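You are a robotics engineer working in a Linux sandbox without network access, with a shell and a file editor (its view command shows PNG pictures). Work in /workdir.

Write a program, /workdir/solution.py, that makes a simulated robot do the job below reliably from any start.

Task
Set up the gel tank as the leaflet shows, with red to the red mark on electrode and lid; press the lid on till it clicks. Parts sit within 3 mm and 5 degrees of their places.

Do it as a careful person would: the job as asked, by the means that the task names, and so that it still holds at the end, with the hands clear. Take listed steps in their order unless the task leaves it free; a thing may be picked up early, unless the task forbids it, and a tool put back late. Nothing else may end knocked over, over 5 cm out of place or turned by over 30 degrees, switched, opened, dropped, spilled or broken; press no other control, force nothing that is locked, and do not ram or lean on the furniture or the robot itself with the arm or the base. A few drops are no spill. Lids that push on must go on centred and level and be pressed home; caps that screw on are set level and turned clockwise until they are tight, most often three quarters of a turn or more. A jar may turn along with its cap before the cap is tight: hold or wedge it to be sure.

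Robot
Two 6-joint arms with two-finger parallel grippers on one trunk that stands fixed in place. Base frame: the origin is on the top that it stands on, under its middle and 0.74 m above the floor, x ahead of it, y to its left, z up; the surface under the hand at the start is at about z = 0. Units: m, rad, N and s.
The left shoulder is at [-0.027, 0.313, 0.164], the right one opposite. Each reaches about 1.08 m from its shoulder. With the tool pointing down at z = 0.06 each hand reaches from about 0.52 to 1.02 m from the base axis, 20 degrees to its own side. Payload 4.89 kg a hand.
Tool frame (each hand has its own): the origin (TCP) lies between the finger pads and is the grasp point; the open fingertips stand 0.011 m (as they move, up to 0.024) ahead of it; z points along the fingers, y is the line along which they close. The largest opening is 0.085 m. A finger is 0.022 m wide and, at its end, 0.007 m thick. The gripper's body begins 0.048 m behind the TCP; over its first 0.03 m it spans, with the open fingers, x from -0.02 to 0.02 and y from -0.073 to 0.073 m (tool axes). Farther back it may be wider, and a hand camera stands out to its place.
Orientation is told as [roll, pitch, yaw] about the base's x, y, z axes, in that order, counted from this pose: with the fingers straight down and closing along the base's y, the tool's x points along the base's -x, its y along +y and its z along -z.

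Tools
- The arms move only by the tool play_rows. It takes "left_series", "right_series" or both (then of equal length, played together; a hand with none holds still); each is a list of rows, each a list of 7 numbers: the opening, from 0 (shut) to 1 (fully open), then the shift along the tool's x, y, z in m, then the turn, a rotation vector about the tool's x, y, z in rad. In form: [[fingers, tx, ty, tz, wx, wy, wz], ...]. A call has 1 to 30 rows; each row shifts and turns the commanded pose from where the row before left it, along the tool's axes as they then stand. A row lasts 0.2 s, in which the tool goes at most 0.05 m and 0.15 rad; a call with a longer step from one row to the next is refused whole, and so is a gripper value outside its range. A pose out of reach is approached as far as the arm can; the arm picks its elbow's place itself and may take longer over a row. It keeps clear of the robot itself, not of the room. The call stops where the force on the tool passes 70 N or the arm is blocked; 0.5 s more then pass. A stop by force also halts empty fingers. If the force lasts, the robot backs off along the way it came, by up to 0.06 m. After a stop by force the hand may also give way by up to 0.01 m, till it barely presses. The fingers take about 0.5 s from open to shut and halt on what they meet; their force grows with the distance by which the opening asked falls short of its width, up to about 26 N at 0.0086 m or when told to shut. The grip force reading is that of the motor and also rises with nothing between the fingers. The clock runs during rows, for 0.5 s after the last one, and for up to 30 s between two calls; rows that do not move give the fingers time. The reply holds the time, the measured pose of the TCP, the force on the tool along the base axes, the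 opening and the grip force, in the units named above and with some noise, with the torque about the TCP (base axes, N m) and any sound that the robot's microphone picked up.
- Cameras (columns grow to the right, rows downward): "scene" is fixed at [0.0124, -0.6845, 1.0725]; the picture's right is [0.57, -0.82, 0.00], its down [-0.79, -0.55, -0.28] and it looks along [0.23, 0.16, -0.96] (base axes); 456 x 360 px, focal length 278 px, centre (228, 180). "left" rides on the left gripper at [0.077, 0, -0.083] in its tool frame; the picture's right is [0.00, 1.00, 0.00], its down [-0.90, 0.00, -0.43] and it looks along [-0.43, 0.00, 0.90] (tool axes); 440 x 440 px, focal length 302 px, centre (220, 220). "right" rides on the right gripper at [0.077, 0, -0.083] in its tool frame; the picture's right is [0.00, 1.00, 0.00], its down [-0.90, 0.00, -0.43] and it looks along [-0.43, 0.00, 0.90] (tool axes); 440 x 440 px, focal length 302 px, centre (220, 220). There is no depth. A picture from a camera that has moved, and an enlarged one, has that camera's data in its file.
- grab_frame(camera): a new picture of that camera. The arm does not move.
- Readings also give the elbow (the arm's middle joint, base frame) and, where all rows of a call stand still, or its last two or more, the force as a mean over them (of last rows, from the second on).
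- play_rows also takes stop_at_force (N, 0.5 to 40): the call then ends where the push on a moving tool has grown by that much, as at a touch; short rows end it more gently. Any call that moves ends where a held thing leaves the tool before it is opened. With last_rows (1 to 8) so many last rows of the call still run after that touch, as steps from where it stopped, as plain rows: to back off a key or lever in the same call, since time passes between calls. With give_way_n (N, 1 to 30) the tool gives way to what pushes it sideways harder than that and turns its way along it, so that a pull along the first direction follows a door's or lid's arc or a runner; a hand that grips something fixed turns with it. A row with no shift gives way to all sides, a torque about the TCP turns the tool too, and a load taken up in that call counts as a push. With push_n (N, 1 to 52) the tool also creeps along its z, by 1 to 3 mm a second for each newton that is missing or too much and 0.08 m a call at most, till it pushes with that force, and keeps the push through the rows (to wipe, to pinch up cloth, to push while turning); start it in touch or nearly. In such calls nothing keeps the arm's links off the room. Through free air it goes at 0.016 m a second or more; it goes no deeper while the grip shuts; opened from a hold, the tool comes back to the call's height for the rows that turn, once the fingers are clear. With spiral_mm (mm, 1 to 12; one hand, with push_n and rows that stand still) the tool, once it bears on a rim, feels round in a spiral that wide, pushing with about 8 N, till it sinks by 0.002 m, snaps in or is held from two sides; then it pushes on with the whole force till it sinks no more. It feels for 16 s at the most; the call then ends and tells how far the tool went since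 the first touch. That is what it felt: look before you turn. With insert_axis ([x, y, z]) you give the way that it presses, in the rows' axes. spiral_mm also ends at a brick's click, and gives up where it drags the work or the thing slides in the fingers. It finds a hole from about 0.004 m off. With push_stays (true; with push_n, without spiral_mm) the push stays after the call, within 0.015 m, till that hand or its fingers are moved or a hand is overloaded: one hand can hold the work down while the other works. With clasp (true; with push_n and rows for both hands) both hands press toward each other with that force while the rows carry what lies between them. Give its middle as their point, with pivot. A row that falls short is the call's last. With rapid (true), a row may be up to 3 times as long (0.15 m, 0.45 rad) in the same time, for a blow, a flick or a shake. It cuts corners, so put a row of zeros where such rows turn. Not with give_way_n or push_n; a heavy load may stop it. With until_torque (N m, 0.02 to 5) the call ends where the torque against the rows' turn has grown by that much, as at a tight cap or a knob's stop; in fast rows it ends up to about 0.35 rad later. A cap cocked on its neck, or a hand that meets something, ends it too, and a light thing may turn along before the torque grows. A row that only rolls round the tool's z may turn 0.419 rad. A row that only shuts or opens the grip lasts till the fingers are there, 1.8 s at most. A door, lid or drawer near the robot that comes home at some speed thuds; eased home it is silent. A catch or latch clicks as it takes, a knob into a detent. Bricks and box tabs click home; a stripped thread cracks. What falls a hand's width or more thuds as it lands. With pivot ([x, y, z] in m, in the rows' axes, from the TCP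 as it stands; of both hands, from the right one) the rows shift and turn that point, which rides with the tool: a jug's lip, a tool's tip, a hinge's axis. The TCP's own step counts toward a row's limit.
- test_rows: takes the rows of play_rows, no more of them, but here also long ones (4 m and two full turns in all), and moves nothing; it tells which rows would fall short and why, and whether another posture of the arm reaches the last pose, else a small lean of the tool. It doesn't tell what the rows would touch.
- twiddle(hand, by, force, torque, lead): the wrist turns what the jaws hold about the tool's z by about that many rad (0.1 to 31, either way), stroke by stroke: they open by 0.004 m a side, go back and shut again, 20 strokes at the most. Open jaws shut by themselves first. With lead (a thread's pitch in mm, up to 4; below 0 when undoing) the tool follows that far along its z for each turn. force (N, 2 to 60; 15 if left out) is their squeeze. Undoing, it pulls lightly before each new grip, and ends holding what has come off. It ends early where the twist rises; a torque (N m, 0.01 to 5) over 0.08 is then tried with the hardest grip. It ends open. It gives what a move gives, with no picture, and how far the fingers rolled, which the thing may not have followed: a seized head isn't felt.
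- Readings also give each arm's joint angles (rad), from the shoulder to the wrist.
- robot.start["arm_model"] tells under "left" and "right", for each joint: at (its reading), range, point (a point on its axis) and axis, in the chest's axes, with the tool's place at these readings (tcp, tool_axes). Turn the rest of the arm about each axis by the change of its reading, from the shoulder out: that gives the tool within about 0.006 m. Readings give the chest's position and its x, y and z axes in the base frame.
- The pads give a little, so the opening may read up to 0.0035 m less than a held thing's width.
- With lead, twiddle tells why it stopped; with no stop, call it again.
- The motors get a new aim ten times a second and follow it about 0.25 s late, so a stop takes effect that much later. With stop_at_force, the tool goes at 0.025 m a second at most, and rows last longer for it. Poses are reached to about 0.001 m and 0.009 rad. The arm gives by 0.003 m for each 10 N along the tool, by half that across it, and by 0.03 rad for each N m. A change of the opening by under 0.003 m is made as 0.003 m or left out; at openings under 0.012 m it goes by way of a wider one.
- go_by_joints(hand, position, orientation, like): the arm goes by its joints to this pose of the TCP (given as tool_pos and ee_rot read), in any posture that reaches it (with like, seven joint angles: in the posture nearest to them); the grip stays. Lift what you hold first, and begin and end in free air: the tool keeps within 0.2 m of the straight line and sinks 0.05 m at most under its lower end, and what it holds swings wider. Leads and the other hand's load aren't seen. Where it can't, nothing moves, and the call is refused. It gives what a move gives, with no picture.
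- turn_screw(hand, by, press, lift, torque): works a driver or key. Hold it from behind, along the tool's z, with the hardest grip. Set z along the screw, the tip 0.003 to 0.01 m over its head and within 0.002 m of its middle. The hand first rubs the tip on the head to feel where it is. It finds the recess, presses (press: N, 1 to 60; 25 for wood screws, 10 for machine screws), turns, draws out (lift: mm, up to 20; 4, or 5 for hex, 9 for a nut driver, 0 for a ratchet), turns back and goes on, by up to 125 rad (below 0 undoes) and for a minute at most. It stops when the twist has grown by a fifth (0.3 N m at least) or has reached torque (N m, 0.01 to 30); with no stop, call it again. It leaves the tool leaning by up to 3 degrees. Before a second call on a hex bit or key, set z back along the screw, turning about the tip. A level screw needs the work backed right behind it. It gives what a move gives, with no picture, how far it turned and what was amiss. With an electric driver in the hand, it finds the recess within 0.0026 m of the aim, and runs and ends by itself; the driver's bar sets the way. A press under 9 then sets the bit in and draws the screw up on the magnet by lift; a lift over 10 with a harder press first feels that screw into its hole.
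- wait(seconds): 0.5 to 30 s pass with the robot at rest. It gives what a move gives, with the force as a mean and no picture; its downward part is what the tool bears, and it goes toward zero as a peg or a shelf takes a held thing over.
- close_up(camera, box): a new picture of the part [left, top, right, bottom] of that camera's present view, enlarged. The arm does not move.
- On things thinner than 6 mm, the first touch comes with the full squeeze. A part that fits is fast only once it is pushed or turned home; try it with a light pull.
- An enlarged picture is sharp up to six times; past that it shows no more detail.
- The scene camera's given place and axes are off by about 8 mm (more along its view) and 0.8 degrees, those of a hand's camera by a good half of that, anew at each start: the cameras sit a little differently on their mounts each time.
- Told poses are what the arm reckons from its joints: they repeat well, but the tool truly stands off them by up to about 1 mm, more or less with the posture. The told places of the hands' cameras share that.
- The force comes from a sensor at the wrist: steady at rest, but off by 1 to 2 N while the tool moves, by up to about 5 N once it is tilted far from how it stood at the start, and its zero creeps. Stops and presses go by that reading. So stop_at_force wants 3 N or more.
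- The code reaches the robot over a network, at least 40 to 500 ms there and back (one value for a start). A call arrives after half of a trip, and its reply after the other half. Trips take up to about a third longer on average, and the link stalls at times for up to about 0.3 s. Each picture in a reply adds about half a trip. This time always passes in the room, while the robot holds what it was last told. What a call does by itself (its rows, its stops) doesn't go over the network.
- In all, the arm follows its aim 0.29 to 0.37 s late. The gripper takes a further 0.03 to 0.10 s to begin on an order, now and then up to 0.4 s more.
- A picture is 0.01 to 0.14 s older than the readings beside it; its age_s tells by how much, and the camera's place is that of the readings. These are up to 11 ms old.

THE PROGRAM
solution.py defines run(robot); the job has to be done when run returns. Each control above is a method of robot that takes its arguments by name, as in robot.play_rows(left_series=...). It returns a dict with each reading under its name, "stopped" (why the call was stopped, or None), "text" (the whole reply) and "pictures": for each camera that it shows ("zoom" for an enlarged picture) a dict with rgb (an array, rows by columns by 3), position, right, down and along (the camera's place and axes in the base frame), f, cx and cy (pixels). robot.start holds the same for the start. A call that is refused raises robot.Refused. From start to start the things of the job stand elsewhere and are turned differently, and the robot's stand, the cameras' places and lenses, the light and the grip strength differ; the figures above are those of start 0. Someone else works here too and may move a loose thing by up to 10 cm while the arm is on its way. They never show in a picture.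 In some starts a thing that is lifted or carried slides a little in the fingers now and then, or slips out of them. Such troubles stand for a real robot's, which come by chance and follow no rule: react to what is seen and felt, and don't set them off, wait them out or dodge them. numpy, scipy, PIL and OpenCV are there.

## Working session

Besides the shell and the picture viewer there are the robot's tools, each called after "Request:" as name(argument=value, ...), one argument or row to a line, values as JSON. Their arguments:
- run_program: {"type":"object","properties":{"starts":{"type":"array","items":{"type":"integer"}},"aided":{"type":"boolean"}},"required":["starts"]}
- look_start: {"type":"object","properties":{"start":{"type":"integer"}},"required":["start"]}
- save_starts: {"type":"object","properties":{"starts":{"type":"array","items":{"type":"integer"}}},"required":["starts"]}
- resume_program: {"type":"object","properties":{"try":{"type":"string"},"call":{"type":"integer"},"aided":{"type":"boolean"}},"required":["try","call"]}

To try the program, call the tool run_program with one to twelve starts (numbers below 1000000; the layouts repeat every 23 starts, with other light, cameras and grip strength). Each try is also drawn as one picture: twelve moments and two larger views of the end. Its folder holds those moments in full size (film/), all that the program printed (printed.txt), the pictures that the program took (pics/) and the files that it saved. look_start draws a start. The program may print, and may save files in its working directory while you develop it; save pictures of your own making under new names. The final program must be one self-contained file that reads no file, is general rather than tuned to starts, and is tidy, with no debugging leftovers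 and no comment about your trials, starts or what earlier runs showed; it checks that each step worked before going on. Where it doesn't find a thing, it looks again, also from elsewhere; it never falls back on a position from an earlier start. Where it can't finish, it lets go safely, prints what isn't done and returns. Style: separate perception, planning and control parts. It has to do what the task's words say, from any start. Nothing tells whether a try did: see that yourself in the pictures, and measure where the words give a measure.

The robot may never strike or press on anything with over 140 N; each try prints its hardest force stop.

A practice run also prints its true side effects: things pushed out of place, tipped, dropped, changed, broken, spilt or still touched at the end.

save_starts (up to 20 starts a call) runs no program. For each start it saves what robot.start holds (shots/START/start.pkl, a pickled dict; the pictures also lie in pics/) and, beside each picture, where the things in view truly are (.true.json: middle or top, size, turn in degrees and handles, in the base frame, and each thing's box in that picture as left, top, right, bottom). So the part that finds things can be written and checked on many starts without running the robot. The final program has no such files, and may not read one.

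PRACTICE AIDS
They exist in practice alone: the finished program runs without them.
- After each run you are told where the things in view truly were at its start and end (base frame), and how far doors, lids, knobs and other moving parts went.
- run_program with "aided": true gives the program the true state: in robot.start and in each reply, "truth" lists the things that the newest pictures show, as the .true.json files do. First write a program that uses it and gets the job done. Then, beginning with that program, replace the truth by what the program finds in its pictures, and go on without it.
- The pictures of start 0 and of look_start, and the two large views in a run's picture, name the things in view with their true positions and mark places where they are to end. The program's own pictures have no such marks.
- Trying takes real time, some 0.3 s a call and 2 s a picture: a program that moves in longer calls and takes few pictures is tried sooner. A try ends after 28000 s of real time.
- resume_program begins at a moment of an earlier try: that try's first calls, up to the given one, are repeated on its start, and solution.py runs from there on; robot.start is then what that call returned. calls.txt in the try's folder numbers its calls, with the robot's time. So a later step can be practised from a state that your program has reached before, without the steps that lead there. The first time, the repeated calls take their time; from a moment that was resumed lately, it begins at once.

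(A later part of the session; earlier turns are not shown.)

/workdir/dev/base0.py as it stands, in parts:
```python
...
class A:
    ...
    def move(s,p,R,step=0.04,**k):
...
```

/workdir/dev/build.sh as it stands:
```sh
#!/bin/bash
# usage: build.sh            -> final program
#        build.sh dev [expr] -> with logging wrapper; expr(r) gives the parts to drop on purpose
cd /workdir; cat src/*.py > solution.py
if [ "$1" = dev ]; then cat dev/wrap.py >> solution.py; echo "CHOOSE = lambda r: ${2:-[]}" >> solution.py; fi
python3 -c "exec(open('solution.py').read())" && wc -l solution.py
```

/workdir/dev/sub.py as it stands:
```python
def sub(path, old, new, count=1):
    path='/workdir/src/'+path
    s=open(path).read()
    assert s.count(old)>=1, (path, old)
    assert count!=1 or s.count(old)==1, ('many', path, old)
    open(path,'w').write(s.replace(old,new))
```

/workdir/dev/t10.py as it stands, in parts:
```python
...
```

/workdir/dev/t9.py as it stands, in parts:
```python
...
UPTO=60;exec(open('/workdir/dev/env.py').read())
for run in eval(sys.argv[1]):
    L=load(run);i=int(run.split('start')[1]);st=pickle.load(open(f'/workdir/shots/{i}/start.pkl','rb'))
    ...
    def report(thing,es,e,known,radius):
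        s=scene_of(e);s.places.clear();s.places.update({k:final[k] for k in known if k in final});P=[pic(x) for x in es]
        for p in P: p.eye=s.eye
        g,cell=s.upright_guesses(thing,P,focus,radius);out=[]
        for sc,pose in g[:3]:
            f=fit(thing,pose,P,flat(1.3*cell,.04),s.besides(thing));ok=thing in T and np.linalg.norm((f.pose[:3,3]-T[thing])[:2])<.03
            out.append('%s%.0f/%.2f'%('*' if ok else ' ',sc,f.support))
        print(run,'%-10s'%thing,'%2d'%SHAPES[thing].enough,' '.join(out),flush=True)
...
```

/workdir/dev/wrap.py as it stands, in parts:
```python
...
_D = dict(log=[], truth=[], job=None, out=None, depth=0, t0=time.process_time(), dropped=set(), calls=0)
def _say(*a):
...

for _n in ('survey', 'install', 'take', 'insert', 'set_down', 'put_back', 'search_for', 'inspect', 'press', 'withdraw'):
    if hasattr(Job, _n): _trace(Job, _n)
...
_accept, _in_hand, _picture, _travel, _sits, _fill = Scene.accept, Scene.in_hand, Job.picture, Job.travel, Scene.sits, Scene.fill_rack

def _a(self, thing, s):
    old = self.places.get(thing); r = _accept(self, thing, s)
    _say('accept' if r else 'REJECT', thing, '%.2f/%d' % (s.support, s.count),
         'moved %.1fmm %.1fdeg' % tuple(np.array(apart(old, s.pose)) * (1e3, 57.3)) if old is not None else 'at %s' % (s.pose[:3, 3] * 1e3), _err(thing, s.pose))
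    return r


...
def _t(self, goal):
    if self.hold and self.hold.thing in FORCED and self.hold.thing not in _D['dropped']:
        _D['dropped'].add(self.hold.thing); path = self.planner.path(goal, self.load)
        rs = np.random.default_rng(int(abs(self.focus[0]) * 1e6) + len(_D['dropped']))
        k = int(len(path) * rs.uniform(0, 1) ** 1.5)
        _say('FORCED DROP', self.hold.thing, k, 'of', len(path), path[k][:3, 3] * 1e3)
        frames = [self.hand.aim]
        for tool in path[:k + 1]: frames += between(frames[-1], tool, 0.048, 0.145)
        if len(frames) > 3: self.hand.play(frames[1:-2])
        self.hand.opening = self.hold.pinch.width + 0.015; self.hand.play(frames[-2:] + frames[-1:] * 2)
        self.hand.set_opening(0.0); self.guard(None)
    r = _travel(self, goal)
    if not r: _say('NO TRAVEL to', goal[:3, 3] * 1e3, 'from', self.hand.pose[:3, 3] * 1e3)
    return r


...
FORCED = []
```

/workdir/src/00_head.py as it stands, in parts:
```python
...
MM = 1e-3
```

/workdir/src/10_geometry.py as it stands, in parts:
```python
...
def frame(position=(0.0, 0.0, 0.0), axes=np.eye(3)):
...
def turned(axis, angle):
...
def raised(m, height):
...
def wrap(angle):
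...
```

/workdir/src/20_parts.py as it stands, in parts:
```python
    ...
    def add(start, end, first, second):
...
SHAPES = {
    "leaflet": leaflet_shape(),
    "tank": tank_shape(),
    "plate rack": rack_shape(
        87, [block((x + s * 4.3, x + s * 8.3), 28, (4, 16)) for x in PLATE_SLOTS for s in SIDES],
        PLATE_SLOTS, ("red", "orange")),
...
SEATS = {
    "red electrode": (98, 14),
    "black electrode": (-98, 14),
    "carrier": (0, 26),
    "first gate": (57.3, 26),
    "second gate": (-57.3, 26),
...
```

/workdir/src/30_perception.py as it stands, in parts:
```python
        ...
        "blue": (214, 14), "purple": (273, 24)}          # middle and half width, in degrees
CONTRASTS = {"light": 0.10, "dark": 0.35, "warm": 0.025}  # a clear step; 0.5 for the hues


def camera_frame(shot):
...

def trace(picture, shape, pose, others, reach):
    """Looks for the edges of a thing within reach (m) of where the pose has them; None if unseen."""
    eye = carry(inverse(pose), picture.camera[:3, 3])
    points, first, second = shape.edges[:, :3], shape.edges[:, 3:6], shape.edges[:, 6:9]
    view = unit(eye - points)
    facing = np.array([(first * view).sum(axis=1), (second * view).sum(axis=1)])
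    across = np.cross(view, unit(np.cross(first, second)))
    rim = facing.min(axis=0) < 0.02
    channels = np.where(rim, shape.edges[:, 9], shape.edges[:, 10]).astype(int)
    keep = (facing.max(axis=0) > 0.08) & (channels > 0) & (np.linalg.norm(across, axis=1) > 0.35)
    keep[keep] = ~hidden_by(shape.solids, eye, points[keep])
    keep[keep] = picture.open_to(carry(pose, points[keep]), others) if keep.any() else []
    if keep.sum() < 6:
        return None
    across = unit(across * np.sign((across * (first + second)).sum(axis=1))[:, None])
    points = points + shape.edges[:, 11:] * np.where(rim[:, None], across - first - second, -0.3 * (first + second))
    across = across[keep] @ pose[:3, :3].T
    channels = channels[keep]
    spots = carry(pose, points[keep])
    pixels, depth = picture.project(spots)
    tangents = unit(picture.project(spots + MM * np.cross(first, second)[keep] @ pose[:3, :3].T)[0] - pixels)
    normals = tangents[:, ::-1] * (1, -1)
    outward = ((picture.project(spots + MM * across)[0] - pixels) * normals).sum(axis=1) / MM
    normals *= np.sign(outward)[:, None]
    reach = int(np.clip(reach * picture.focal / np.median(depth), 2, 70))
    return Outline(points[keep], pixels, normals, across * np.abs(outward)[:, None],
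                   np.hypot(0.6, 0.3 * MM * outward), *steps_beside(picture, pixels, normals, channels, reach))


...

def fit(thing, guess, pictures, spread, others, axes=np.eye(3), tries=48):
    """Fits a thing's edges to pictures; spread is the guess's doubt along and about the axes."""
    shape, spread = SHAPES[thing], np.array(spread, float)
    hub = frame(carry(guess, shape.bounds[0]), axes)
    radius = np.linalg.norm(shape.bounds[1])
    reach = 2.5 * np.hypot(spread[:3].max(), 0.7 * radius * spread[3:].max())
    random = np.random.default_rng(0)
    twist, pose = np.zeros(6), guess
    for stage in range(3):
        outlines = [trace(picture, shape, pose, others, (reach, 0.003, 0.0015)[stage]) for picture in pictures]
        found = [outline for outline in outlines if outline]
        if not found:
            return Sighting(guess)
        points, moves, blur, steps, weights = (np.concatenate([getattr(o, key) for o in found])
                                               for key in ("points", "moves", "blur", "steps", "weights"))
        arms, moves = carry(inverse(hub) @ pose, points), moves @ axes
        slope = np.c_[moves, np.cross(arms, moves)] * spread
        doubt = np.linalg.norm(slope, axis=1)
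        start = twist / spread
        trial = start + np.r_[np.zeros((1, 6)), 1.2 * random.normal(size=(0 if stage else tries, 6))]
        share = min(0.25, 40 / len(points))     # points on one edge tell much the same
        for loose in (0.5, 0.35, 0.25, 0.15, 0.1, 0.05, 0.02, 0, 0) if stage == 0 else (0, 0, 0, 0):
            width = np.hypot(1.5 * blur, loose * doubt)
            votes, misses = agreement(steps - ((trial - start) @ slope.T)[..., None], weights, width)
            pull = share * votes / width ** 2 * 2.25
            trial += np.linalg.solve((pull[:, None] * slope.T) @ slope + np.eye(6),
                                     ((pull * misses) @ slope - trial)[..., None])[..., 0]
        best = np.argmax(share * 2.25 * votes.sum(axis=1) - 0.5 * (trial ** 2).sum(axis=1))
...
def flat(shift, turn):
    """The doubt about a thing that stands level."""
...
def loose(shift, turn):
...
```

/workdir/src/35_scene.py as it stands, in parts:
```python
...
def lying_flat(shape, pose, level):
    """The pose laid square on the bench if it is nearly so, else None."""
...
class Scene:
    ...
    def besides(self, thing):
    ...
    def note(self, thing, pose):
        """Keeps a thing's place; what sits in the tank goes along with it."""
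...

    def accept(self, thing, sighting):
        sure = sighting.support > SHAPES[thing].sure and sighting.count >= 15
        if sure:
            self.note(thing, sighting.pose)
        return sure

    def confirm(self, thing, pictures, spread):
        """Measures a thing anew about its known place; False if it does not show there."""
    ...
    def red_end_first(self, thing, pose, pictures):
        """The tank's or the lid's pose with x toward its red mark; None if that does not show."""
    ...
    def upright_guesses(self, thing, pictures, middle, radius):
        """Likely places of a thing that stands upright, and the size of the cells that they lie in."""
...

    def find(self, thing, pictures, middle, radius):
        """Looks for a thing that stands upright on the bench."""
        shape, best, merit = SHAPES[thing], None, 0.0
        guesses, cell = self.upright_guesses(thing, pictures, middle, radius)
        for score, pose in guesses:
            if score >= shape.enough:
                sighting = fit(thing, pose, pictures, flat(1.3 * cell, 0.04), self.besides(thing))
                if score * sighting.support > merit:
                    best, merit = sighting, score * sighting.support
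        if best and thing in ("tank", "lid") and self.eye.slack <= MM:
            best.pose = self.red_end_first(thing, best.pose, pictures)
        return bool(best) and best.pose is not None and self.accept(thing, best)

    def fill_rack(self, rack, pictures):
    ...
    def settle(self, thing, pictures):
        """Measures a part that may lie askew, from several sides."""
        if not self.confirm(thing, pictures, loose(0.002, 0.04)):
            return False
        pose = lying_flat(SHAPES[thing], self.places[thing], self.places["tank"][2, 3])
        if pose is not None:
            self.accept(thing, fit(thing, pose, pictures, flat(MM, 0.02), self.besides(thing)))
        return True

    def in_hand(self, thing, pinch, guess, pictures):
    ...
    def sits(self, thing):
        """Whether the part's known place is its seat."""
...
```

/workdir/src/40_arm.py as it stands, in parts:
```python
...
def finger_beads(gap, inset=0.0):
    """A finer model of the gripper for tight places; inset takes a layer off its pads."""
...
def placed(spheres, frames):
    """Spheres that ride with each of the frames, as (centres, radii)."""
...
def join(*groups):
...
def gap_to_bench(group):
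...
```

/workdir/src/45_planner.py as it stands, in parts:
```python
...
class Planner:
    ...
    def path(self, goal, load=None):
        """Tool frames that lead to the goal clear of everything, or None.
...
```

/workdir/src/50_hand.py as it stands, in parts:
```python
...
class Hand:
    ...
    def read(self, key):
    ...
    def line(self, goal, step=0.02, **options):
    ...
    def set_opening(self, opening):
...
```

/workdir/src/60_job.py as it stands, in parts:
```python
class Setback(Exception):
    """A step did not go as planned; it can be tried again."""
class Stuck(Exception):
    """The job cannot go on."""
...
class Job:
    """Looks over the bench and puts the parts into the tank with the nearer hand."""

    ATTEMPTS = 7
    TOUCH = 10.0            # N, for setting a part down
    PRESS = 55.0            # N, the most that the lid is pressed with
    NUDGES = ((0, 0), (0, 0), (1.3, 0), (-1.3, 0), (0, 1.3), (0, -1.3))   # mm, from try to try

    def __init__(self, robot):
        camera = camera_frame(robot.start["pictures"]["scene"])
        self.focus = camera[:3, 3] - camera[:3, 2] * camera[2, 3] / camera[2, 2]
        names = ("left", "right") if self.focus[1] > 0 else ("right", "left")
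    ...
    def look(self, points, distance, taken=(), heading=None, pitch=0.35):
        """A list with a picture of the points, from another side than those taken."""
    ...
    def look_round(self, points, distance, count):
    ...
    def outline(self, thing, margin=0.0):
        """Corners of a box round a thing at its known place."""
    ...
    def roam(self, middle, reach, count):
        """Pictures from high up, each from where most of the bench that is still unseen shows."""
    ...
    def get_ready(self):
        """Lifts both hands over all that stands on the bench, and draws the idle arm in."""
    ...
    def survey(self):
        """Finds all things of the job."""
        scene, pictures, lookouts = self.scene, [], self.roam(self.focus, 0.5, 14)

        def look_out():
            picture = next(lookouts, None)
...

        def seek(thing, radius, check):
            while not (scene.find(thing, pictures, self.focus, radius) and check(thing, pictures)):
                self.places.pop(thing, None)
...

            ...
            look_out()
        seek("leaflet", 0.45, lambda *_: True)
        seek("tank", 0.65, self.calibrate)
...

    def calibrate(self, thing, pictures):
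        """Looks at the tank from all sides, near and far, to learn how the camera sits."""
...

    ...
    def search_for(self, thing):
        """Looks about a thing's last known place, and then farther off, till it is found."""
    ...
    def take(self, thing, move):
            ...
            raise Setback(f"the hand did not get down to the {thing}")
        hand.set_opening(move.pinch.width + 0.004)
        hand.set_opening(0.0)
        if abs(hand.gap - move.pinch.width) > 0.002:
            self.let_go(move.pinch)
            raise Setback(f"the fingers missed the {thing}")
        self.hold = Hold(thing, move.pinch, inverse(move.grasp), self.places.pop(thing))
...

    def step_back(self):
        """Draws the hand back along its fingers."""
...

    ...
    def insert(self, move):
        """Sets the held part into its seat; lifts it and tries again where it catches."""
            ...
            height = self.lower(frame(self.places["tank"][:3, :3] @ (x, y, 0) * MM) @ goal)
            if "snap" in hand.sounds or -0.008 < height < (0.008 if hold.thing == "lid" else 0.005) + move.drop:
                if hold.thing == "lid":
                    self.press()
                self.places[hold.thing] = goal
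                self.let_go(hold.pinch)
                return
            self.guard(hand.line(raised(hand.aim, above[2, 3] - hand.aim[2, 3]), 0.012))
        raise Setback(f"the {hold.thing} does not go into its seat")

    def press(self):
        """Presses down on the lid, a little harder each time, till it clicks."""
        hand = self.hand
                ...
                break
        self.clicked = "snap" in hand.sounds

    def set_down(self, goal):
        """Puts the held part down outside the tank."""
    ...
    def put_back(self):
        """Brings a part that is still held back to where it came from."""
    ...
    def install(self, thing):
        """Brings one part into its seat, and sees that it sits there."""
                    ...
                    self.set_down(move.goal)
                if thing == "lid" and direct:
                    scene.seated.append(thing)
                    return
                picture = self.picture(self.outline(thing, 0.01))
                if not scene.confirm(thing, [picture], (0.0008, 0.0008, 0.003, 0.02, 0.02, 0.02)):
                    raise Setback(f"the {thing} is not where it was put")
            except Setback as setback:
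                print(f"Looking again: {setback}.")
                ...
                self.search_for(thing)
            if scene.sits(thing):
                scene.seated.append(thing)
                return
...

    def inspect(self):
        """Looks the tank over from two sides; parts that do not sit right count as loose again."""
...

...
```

View /workdir/dev/m.png

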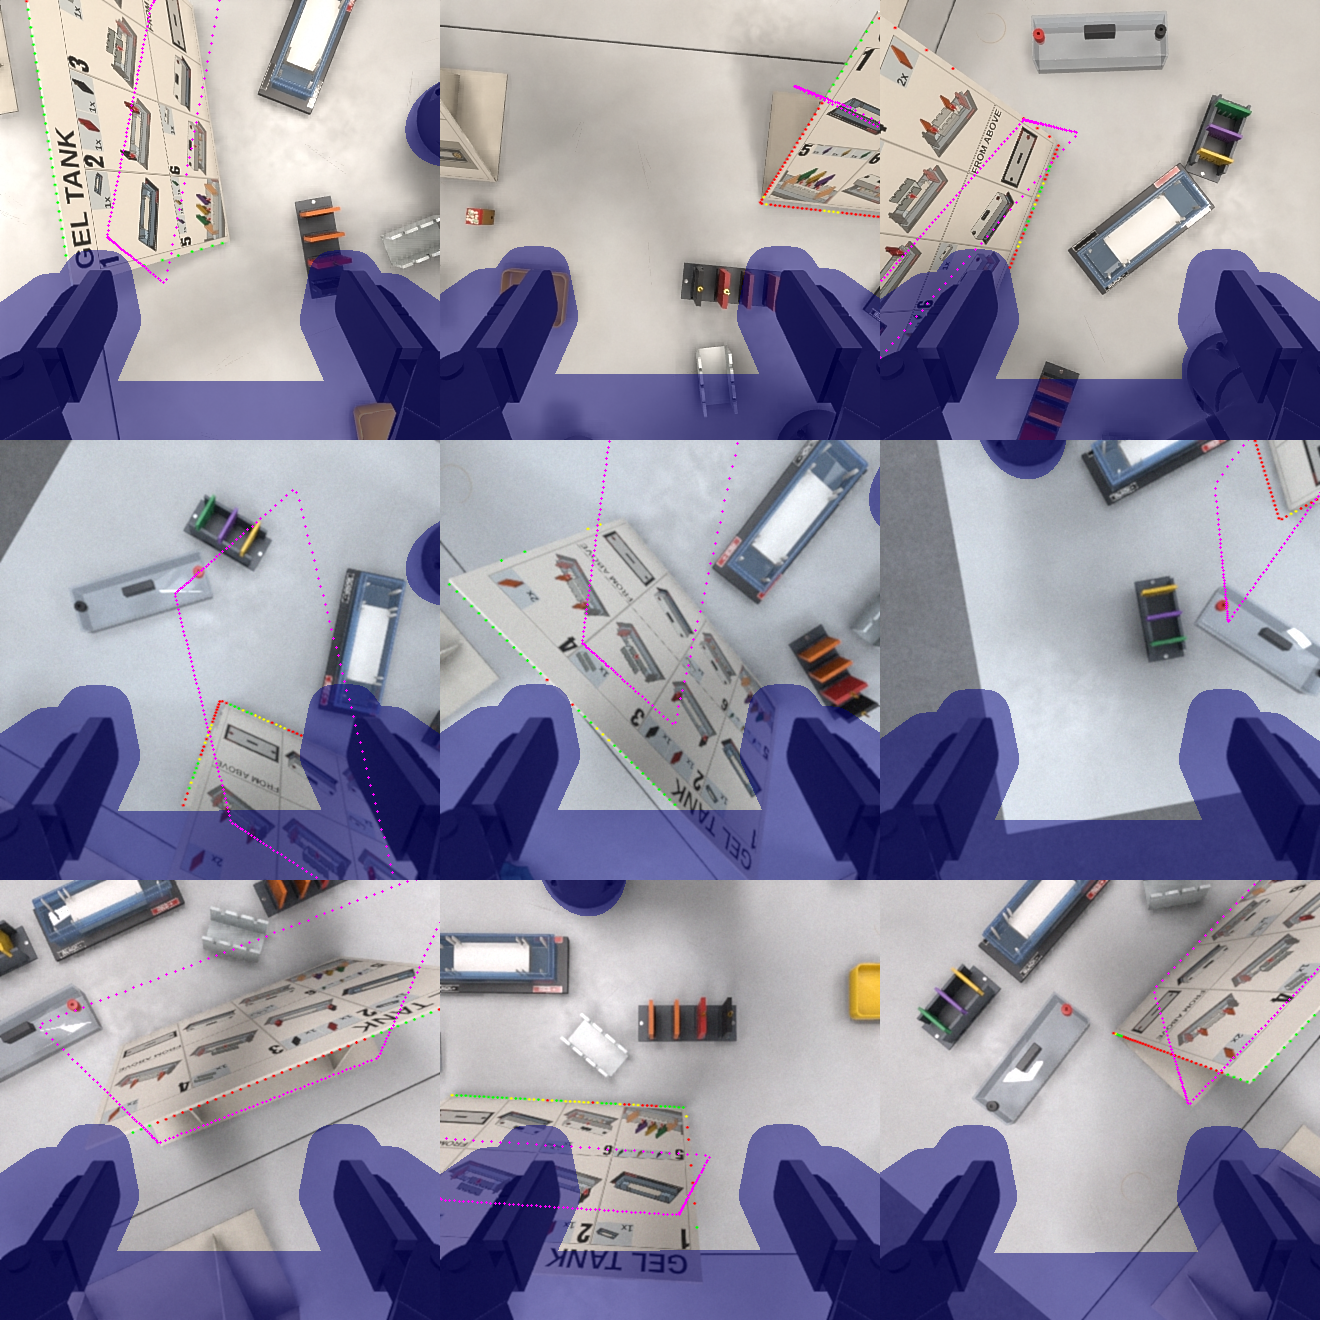

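```bash
cd /workdir; export OMP_NUM_THREADS=1 OPENBLAS_NUM_THREADS=1; python3 - <<'E'
import sys;sys.path.insert(0,'dev')
from sub import sub
sub('30_perception.py','''def trace(picture, shape, pose, others, reach):''','''def trace(picture, shape, pose, others, reach, give=GIVE):''')
sub('30_perception.py','''np.hypot(0.6, 0.3 * MM * outward)''','''np.hypot(0.6, give * outward)''')
sub('30_perception.py','''CONTRASTS = {"light": 0.10, "dark": 0.35, "warm": 0.025}  # a clear step; 0.5 for the hues
''','''CONTRASTS = {"light": 0.10, "dark": 0.35, "warm": 0.025}  # a clear step; 0.5 for the hues
GIVE = 0.3 * MM         # by how much a true edge may be off its model
''')
sub('30_perception.py','''def fit(thing, guess, pictures, spread, others, axes=np.eye(3), tries=48):''','''def fit(thing, guess, pictures, spread, others, axes=np.eye(3), give=GIVE):''')
sub('30_perception.py','''        outlines = [trace(picture, shape, pose, others, (reach, 0.003, 0.0015)[stage]) for picture in pictures]''','''        within = (reach, 0.002 + 3 * give, 0.0006 + 3 * give)[stage]
        outlines = [trace(picture, shape, pose, others, within, give) for picture in pictures]''')
sub('30_perception.py','''0 if stage else tries, 6''','''0 if stage else 48, 6''')
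E
sed -i 's/f=fit(thing,pose,P,flat(1.3\*cell,.04),s.besides(thing));/f=fit(thing,pose,P,flat(1.3*cell,.04),s.besides(thing),give=G*MM if s.eye.slack>.005 else G2*MM);/; s/^for run in/G,G2=eval(sys.argv[2])\nfor run in/; s|%.0f/%.2f.%(.\*. if ok else . .,sc,f.support)|%.0f/%.2f/%d'"'"'%('"'"'*'"'"' if ok else '"'"' '"'"',sc,f.support,f.count)|' dev/t9.py
(python3 dev/t9.py "['014_start%d'%i for i in (0,1,2,4,5,6)]" 2,0.7 > /tmp/a.txt &  python3 dev/t9.py "['014_start%d'%i for i in (7,8,9,10,11,12)]+['013_start3']" 2,0.7 > /tmp/b.txt; wait); cat /tmp/a.txt /tmp/b.txt | sort -s -k2,2
```

```text
014_start0 carrier    30 *45/0.74/726 *37/0.50/741 *35/0.49/725
014_start1 carrier    30 *47/0.75/2143 *37/0.46/2303 *37/0.50/1924
014_start2 carrier    30 *46/0.74/1372  36/0.49/1107 *36/0.39/1711
014_start4 carrier    30  14/0.12/484  13/0.04/1031  13/0.11/416
014_start5 carrier    30 *48/0.76/702 *38/0.55/738 *36/0.57/652
014_start7 carrier    30 *34/0.61/438 *30/0.40/509  26/0.35/665
014_start8 carrier    30 *47/0.78/778 *38/0.54/648 *37/0.45/861
014_start9 carrier    30  14/0.13/414  14/0.12/410  13/0.10/507
014_start10 carrier    30 *34/0.76/569 *30/0.47/727 *24/0.61/458
014_start11 carrier    30 *45/0.61/1087 *35/0.39/1100 *32/0.39/1002
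014_start12 carrier    30 *48/0.81/1969 *37/0.57/1997 *36/0.54/1797
013_start3 carrier    30 *30/0.69/283  27/0.35/463 *26/0.42/297
014_start0 comb rack  17 *22/0.84/340  16/0.50/39 *15/0.38/350
014_start1 comb rack  17 *22/0.85/207 *14/0.32/202 *12/0.30/130
014_start2 comb rack  17 *21/0.83/295 *14/0.37/272 *13/0.21/250
014_start4 comb rack  17 *22/0.87/197 *13/0.31/187  12/0.36/177
014_start5 comb rack  17 *22/0.80/155 *18/0.45/166 *16/0.41/189
014_start7 comb rack  17 *22/0.86/252 *16/0.38/226  14/0.24/326
014_start8 comb rack  17 *22/0.90/291 *13/0.32/254  12/0.19/330
014_start9 comb rack  17 *21/0.90/155 *12/0.31/161  11/0.35/201
014_start10 comb rack  17 *21/0.84/265 *14/0.27/278 *13/0.37/272
014_start11 comb rack  17 *22/0.86/204  16/0.46/92 *15/0.23/237
014_start12 comb rack  17 *22/0.84/118 *16/0.29/166  14/0.41/101
013_start3 comb rack  17 *22/0.85/134 *16/0.30/206 *15/0.25/201
014_start0 leaflet    12 *18/0.67/108  13/0.00/34  11/0.30/58
014_start1 leaflet    12 *18/0.77/192  13/0.29/53  13/0.26/46
014_start2 leaflet    12 *18/0.41/146  14/0.22/130  11/0.24/93
014_start4 leaflet    12 *19/0.83/129  15/0.34/28  12/0.66/89
014_start5 leaflet    12 *16/0.78/150  12/0.20/83  12/0.26/122
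014_start6 leaflet    12 *15/0.53/112  10/0.14/102  10/0.32/101
014_start7 leaflet    12 *15/0.47/172  11/0.14/80  10/0.10/76
014_start8 leaflet    12 *17/0.89/113  13/0.33/25  11/0.10/57
014_start9 leaflet    12 *13/0.72/138  13/0.29/29  11/0.57/129
014_start10 leaflet    12 *19/0.55/138  13/0.27/50  12/0.57/51
014_start11 leaflet    12 *17/0.70/90  11/0.29/112  11/0.09/89
014_start12 leaflet    12 *12/0.91/76  10/0.75/79  10/0.13/66
013_start3 leaflet    12 *18/0.70/174  13/0.25/45  11/0.20/93
014_start0 lid        20 *27/0.69/300  16/0.14/366  14/0.20/391
014_start1 lid        20 *28/0.70/333  13/0.30/309  12/0.22/351
014_start2 lid        20 *28/0.72/549  15/0.17/464  15/0.14/452
014_start4 lid        20 *29/0.74/460  16/0.16/849  12/0.27/313
014_start5 lid        20  14/0.16/222  12/0.18/229  12/0.21/229
014_start7 lid        20 *29/0.67/184  14/0.26/140  13/0.13/291
014_start8 lid        20 *29/0.75/456  14/0.16/803  13/0.31/294
014_start9 lid        20 *28/0.76/245  15/0.24/183  12/0.28/346
014_start10 lid        20 *27/0.88/215  15/0.10/342  15/0.07/278
014_start11 lid        20 *29/0.73/375  14/0.20/638  13/0.28/162
014_start12 lid        20 *19/0.83/173  15/0.18/275  15/0.20/203
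013_start3 lid        20 *28/0.73/530  13/0.23/406  12/0.23/792
014_start0 plate rack 17 *24/0.88/168  18/0.47/190 *14/0.36/171
014_start1 plate rack 17 *23/0.77/166  17/0.42/206 *16/0.22/191
014_start2 plate rack 17 *22/0.88/190  16/0.38/271  14/0.24/386
014_start4 plate rack 17 *22/0.80/195  18/0.47/228  15/0.11/270
014_start5 plate rack 17 *23/0.79/235  18/0.46/217 *18/0.22/284
014_start7 plate rack 17 *23/0.81/227  19/0.43/293 *15/0.24/257
014_start8 plate rack 17 *23/0.78/165  17/0.39/222 *16/0.26/201
014_start9 plate rack 17 *23/0.79/384  17/0.41/421 *16/0.39/456
014_start10 plate rack 17 *23/0.86/243  18/0.45/282 *15/0.27/192
014_start11 plate rack 17 *23/0.79/278  18/0.42/292 *15/0.29/298
014_start12 plate rack 17 *23/0.79/393  17/0.36/478 *15/0.32/438
013_start3 plate rack 17 *23/0.82/162 *19/0.51/211  16/0.41/219
014_start0 tank       12 *24/0.90/412  15/0.26/321  14/0.19/376
014_start1 tank       12 *22/0.88/315  11/0.53/305  11/0.19/334
014_start2 tank       12 *20/0.93/337  12/0.25/292  11/0.20/273
014_start4 tank       12 *20/0.94/341 *11/0.68/373  11/0.13/405
014_start5 tank       12 *18/0.94/212  13/0.22/335  11/0.15/153
014_start6 tank       12 *21/0.70/392  12/0.51/402  10/0.13/383
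014_start7 tank       12 *22/0.79/405 *12/0.49/393  12/0.18/267
014_start8 tank       12 *22/0.93/460  11/0.17/210  11/0.14/384
014_start9 tank       12 *24/0.89/493  12/0.15/307  12/0.59/430
014_start10 tank       12 *19/0.88/408  12/0.29/171  12/0.14/233
014_start11 tank       12 *25/0.84/378  12/0.17/243  12/0.24/343
014_start12 tank       12 *25/0.85/525  13/0.24/183  13/0.15/230
013_start3 tank       12 *24/0.77/589  16/0.19/542  11/0.15/490
```

```bash
cd /workdir; export OMP_NUM_THREADS=1 OPENBLAS_NUM_THREADS=1; python3 dev/t10.py "['014_start%d'%i for i in (9,12,4)]"
```

```text
014_start9 [0.55 0.38 0.  ] [] [('13 0.68/133', [0.332, 0.576], 42), ('13 0.12/28', [0.414, 0.537], -123), ('11 0.54/133', [0.392, 0.63], 42)]
014_start12 [0.45 0.25 0.  ] [] [('12 0.92/75', [0.359, 0.552], 29), ('10 0.74/79', [0.447, 0.601], 29), ('10 0.07/68', [0.185, -0.025], -124)]
014_start4 [0.54 0.41 0.  ] [([0.414, 0.639, 0.133], 57.0)] [('19 0.81/129', [0.413, 0.64], 57), ('15 0.25/28', [0.452, 0.595], -139), ('12 0.59/89', [0.276, 0.599], -34)]
```

View /workdir/dev/m.png

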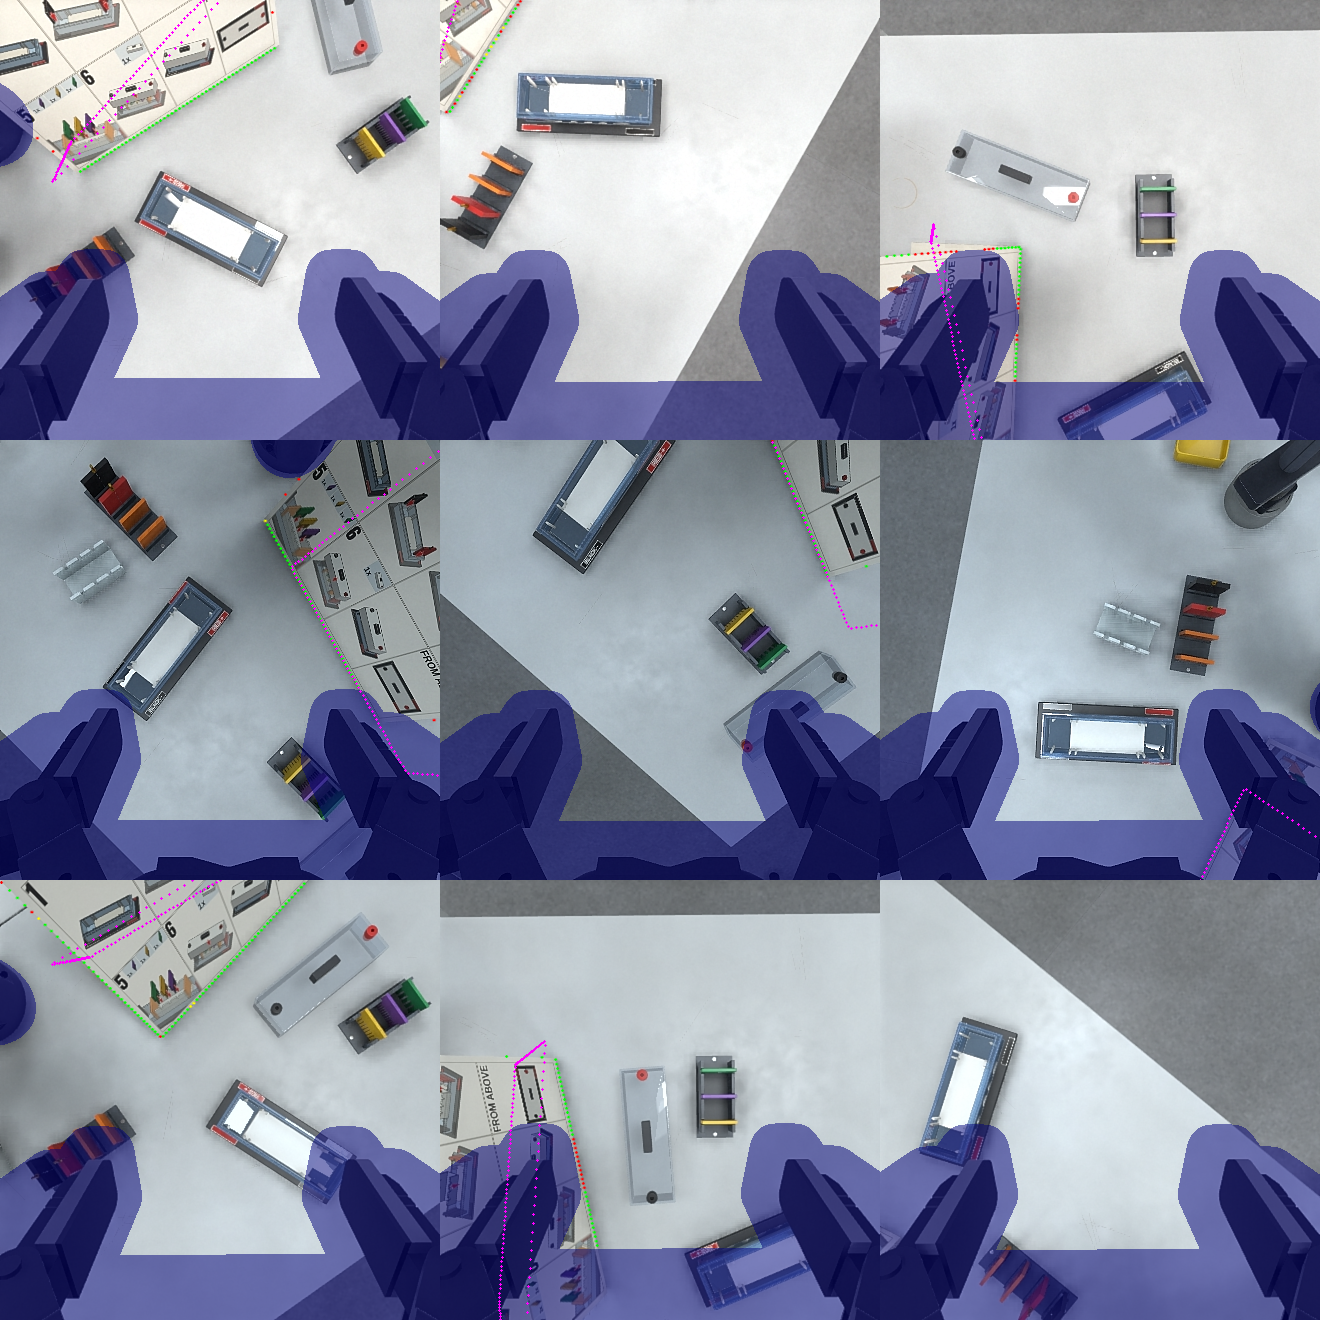

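```bash
cd /workdir; for s in 0 2 4 5 7 8 9 10; do echo "== $s"; sed -n '/install lid/,$p' runs/014_start$s/trace.txt | grep -E "in hand|height|snap|press|END" | cut -c1-150; done; grep -h "" runs/014_start0/printed.txt | tail -3; grep -h -A12 "install lid" runs/014_start0/trace.txt | cut -c1-150
```

```text
== 0
 362.0   in hand lid 0.80/73 shift [0.4 1.4 0.8] [-0.   0.3  0.2] err [ 0.4 -1.7  0.6] yaw 170.2/170.0 tilt 0.3/0
 369.3    = height 1.1
 369.3   > press #216
 373.7      #222 play_rows   snap F [ 0.2  7.9 21.3] gap 0.0141
 380.4 END [('tank', [0.0, 0.0, 24.0], 0.0, 0), ('carrier', [-0.0, 1.0, 44.0], 0.0, 0), ('black electrode', [-98.0, 0.0, 48.0], 0.0, 0), ('red electro
== 2
 338.8   in hand lid 0.70/113 shift [-0.   1.  -4.2] [-1.2  0.1 -0.1] err [ 0.1  0.5 -0.3] yaw 88.9/89.0 tilt 1.5/0
 346.7    = height 0.8
 346.7   > press #196
 352.5      #202 play_rows   snap F [-8.6  1.8 21.7] gap 0.0499
 360.7 END [('tank', [0.0, 0.0, 24.0], 0.0, 0), ('carrier', [0.0, 0.0, 44.0], 0.0, 0), ('black electrode', [-98.0, 0.0, 48.0], 0.0, 0), ('red electrod
== 4
 339.8   in hand lid 0.84/71 shift [1.8 0.9 0.1] [0. 0. 0.] err [-1.4  0.2  0. ] yaw 157.5/157.0 tilt 0.4/0
 347.0    = height 1.2
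 347.0   > press #207
 353.3      #215 play_rows   snap F [-9.   0.4 24.2] gap 0.014
 359.6 END [('tank', [0.0, 0.0, 24.0], 0.0, 0), ('carrier', [0.0, 0.0, 44.0], 0.0, 0), ('black electrode', [-99.0, -1.0, 48.0], 0.0, 0), ('red electro
== 5
 327.1   in hand lid 0.74/87 shift [ 1.8 -1.6  0.1] [ 0.  -0.2 -0.1] err [2.  0.5 0.6] yaw 99.9/100.0 tilt 0.2/1
 334.6    = height 1.4
 334.6   > press #197
 339.4      #203 play_rows   snap F [-3.2 -2.7 14.4] gap 0.0139
 346.5 END [('tank', [0.0, 0.0, 24.0], 0.0, 0), ('carrier', [-1.0, -1.0, 44.0], 0.0, 0), ('black electrode', [-98.0, 0.0, 48.0], 0.0, 0), ('red electr
== 7
 384.1   in hand lid 0.83/62 shift [-0.5  0.7  0.8] [-0.1 -0.3  0. ] err [-0.5  0.3  0.9] yaw 24.9/25.0 tilt 0.4/1
 388.3      #203 play_rows STOP stopped in row 17 (right hand): the force on the tool changed by as much as was asked; the commanded pose now  snap F 
 392.6    = height 0.0
 392.6   > press #203
 398.9 END [('tank', [0.0, 0.0, 24.0], 0.0, 0), ('carrier', [0.0, 0.0, 44.0], 0.0, 0), ('black electrode', [-98.0, -1.0, 48.0], 0.0, 0), ('red electro
== 8
 349.9   in hand lid 0.83/68 shift [2.6 1.1 1. ] [-0.   0.1  0.1] err [0.7 1.2 0.3] yaw -19.9/-20.0 tilt 0.2/0
 353.2      #212 play_rows STOP stopped in row 18 (left hand): the force on the tool changed by as much as was asked; the commanded pose now l snap F 
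 357.5    = height -0.2
 357.5   > press #212
 363.3 END [('tank', [0.0, 0.0, 24.0], 0.0, 0), ('carrier', [1.0, 0.0, 44.0], 0.0, 0), ('black electrode', [-98.0, -0.0, 48.0], 0.0, 0), ('red electro
== 9
 454.5   in hand lid 0.79/86 shift [ 0.  -1.2  1.7] [ 0.1  0.3 -0. ] err [1.5 0.9 2.4] yaw 162.5/162.0 tilt 0.4/0
 462.5    = height 1.6
 462.5   > press #240
 467.6      #246 play_rows   snap F [-0.9 -1.5 21.5] gap 0.014
 475.9 END [('tank', [0.0, -0.0, 24.0], 0.0, 0), ('carrier', [0.0, -0.0, 44.0], 0.0, 0), ('black electrode', [-97.0, 0.0, 48.0], 0.0, 0), ('red electr
== 10
 398.8   in hand lid 0.89/59 shift [1.7 0.4 1.2] [-0.  -0.4  0.1] err [-0.  -1.4  0.5] yaw -121.1/-121.0 tilt 1.0/1
 407.3    = height 1.9
 407.3   > press #221
 414.4      #228 play_rows   snap F [-0.1  5.8 25.9] gap 0.014
 422.7 END [('tank', [0.0, 0.0, 25.0], 0.0, 0), ('carrier', [0.0, 0.0, 45.0], 0.0, 0), ('black electrode', [-98.0, -0.0, 48.0], 0.0, 0), ('red electro
Seated: ['red electrode', 'black electrode', 'carrier', 'first gate', 'second gate', 'purple comb', 'yellow comb', 'green comb', 'lid'] True
 343.2 > install lid #202
 343.2  > plan lid #202
 343.2   = direct True pinch 0 merit 0.065 drop 0.0 tilt 0/0 tip [ 0.  0. 49.]
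 343.2  > take lid #202
 347.3   pic 50 take
 347.3   accept lid 0.87/127 moved 0.4mm 0.0deg err [-0.4 -0.7  0.2] yaw 16.5/16.0 tilt 0.0/0
 356.1  > insert #210
 362.0   pic 51 hover
 362.0   in hand lid 0.80/73 shift [0.4 1.4 0.8] [-0.   0.3  0.2] err [ 0.4 -1.7  0.6] yaw 170.2/170.0 tilt 0.3/0
 363.3   accept tank 0.86/152 moved 0.8mm 0.0deg err [ 0.1 -2.2  0.2] yaw 169.7/169.0 tilt 0.0/0
 363.3   > lower #213
 365.1      #216 play_rows STOP stopped in row 18 (right hand): the force on the tool changed by as much as was asked; the commanded pose now   F [-1.
 369.3    = height 1.1
```

```bash
cd /workdir; export OMP_NUM_THREADS=1 OPENBLAS_NUM_THREADS=1; python3 - <<'E'
import sys;sys.path.insert(0,'dev')
from sub import sub
sub('35_scene.py','''    def accept(self, thing, sighting):
        sure = sighting.support > SHAPES[thing].sure and sighting.count >= 15''','''    def accept(self, thing, sighting, leeway=0.0):
        sure = sighting.support > SHAPES[thing].sure - leeway and sighting.count >= 15''')
sub('35_scene.py','''    def find(self, thing, pictures, middle, radius):
        """Looks for a thing that stands upright on the bench."""
        shape, best, merit = SHAPES[thing], None, 0.0
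        guesses, cell = self.upright_guesses(thing, pictures, middle, radius)
        for score, pose in guesses:
            if score >= shape.enough:
                sighting = fit(thing, pose, pictures, flat(1.3 * cell, 0.04), self.besides(thing))
                if score * sighting.support > merit:
                    best, merit = sighting, score * sighting.support
        if best and thing in ("tank", "lid") and self.eye.slack <= MM:
            best.pose = self.red_end_first(thing, best.pose, pictures)
        return bool(best) and best.pose is not None and self.accept(thing, best)
''','''    def find(self, thing, pictures, middle, radius, leeway=0.0):
        """Looks for a thing that stands upright on the bench; with leeway, a fair likeness will do."""
        guesses, cell = self.upright_guesses(thing, pictures, middle, radius)
        found = [(score, fit(thing, pose, pictures, flat(1.3 * cell, 0.04), self.besides(thing),
                             give=GIVE + 0.17 * self.eye.slack))
                 for score, pose in guesses if score >= SHAPES[thing].enough * (1 - leeway)]
        if not found:
            return False
        _, best = max(found, key=lambda pair: pair[0] * pair[1].support * np.sqrt(min(pair[1].count, 150)))
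        if thing in ("tank", "lid") and self.eye.slack <= MM:
            best.pose = self.red_end_first(thing, best.pose, pictures)
        return best.pose is not None and self.accept(thing, best, leeway)
''')
sub('35_scene.py','''        if not self.confirm(thing, pictures, loose(0.002, 0.04)):
            return False
        pose = lying_flat(SHAPES[thing], self.places[thing], self.places["tank"][2, 3])
        if pose is not None:
            self.accept(thing, fit(thing, pose, pictures, flat(MM, 0.02), self.besides(thing)))
        return True
''','''        others = self.besides(thing)
        askew = fit(thing, self.places[thing], pictures, loose(0.002, 0.04), others)
        pose = lying_flat(SHAPES[thing], askew.pose, self.places["tank"][2, 3])
        square = askew if pose is None else fit(thing, pose, pictures, flat(MM, 0.02), others)
        return self.accept(thing, square if square.support > askew.support - 0.07 else askew)
''')
sub('60_job.py','''            while not (scene.find(thing, pictures, self.focus, radius) and check(thing, pictures)):''','''            while not (scene.find(thing, pictures, self.focus, radius, leeway=0.08) and check(thing, pictures)):''')
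sub('60_job.py','''        seek("leaflet", 0.45, lambda *_: True)''','''        seek("leaflet", 0.45, self.check_from_above)''')
sub('60_job.py','''    def calibrate(self, thing, pictures):''','''    def check_from_above(self, thing, pictures):
        """Makes sure of a large thing with more pictures from high up."""
        middle = self.places.pop(thing)[:3, 3]
        pictures += self.roam(middle, 0.22, 2)
        return self.scene.find(thing, pictures, middle, 0.35)

    def calibrate(self, thing, pictures):''')
sub('60_job.py','''        hand.set_opening(move.pinch.width + 0.004)
        hand.set_opening(0.0)
''','''        hand.set_opening(move.pinch.width + 0.004)
        if gap_to_bench(placed(finger_beads(move.pinch.width), tool))[0] < self.places["tank"][2, 3] + 0.0035:
            self.feel_for_bench()
        hand.set_opening(0.0)
''')
sub('60_job.py','''    def step_back(self):''','''    def feel_for_bench(self):
        """Sets the fingertips just over the bench, so that they get all of a flat part's edge."""
        hand = self.hand
        hand.line(raised(hand.aim, -0.006), 0.001, stop_at_force=4)
        hand.line(raised(hand.pose, 0.0008))

    def step_back(self):''')
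sub('60_job.py','''    ATTEMPTS = 7''','''    ATTEMPTS = 14''')
sub('60_job.py','''            if "snap" in hand.sounds or -0.008 < height < (0.008 if hold.thing == "lid" else 0.005) + move.drop:
                if hold.thing == "lid":
                    self.press()
                self.places[hold.thing] = goal
''','''            if hold.thing == "lid":
                home = self.clicked = self.press() if height < 0.008 else "snap" in hand.sounds
            else:
                home = -0.008 < height < 0.005 + move.drop
            if home:
                self.places[hold.thing] = goal
''')
sub('60_job.py','''        """Presses down on the lid, a little harder each time, till it clicks."""''','''        """Presses down on the lid, a little harder each time; True once it has clicked."""''')
sub('60_job.py','''        self.clicked = "snap" in hand.sounds

''','''        return "snap" in hand.sounds

''')
sub('60_job.py','''                if thing == "lid" and direct:
                    scene.seated.append(thing)
                    return
                picture = self.picture(self.outline(thing, 0.01))
                if not scene.confirm(thing, [picture], (0.0008, 0.0008, 0.003, 0.02, 0.02, 0.02)):
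                    raise Setback(f"the {thing} is not where it was put")
''','''                if not (self.clicked or scene.confirm(thing, [self.picture(self.outline(thing, 0.01))],
                                                      (0.0008, 0.0008, 0.003, 0.02, 0.02, 0.02))):
                    raise Setback(f"the {thing} is not where it was put")
''')
sub('60_job.py','''            if scene.sits(thing):
                scene.seated.append(thing)''','''            if self.clicked if thing == "lid" else scene.sits(thing):
                scene.seated.append(thing)''')
s=open('/workdir/src/60_job.py').read()
s=s[:s.index('    def inspect(self):')]+'''    def inspect(self, things):
        """Looks the tank over from two sides; parts that do not sit right count as loose again."""
        scene = self.scene
        pictures = self.look_round(self.outline("tank"), 0.26, 2)
        if not (self.clicked or scene.confirm("tank", pictures, flat(0.003, 0.015))):
            self.search_for("tank")
            pictures = self.look_round(self.outline("tank"), 0.26, 2)
        for thing in things:
            if not (scene.confirm(thing, pictures, loose(0.0015, 0.02)) and scene.sits(thing)):
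                self.search_for(thing)
                if not scene.sits(thing):
                    scene.seated.remove(thing)
        return all(thing in scene.seated for thing in things)

    def do(self):
        """Goes through the leaflet's steps; the lid goes on once all else is seen to sit."""
        self.get_ready()
        self.survey()
        inner = [thing for thing in SEATS if thing != "lid"]
        for _ in range(3):
            for thing in inner:
                if thing not in self.scene.seated:
                    self.install(thing)
            if self.inspect(inner):
                self.install("lid")
                self.inspect(["lid"])
                return
        raise Stuck("the parts do not stay in their seats")

    def withdraw(self):
        """Puts down what is still held, and takes the hand clear of the work."""
        self.put_back()
        if "tank" in self.places:
            self.look(self.outline("tank"), 0.3)


def run(robot):
    job = Job(robot)
    try:
        job.do()
    except (Stuck, Setback, robot.Refused) as reason:
        print(f"Stopped: {reason}.")
    job.withdraw()
    left = [thing for thing in SEATS if thing not in job.scene.seated]
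    print(f"Not done: {', '.join(left)}." if left else "The gel tank is set up and its lid has clicked.")
'''
open('/workdir/src/60_job.py','w').write(s)
s=open('/workdir/dev/wrap.py').read()
s=s.replace("def _a(self, thing, s):\n    old = self.places.get(thing); r = _accept(self, thing, s)","def _a(self, thing, s, *a):\n    old = self.places.get(thing); r = _accept(self, thing, s, *a)")
s=s.replace("'press', 'withdraw')","'press', 'withdraw', 'feel_for_bench', 'check_from_above')")
s=s.replace("""    if self.hold and self.hold.thing in FORCED and""","""    if self.hold and ('tank ' + self.hold.thing) in FORCED and 'tank' not in _D['dropped']:
        _D['dropped'].add('tank'); rs = np.random.default_rng(int(abs(self.focus[0]) * 1e6)); a = rs.uniform(0, 6.3)
        _say('FORCED WRONG TANK'); self.scene.note('tank', frame((.08 * np.cos(a), .08 * np.sin(a), 0)) @ self.places['tank'] @ turned(2, rs.normal(0, .2)))
    if self.hold and self.hold.thing in FORCED and""")
open('/workdir/dev/wrap.py','w').write(s)
E
dev/build.sh dev "[['purple comb','yellow comb','green comb'][r.integers(3)]]"; cat > dev/brief.sh <<'E'
#!/bin/bash
# usage: brief.sh RUNPREFIX   short view of the traces
for d in /workdir/runs/$1_start*; do echo "=== $(basename $d)"; grep -E "!!|FORCED|direct False|pinch [1-9]|drop 0.0[0-9]|thud|END|cpu|REJECT|NO TRAVEL|Traceback|Error|NOT SEATED|force on the tool passed|blocked|out of reach|= False" $d/trace.txt | cut -c1-${2:-150} | sed 's/ play_rows STOP stopped//'; done
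E
chmod +x dev/brief.sh
```

```text
2194 solution.py
```

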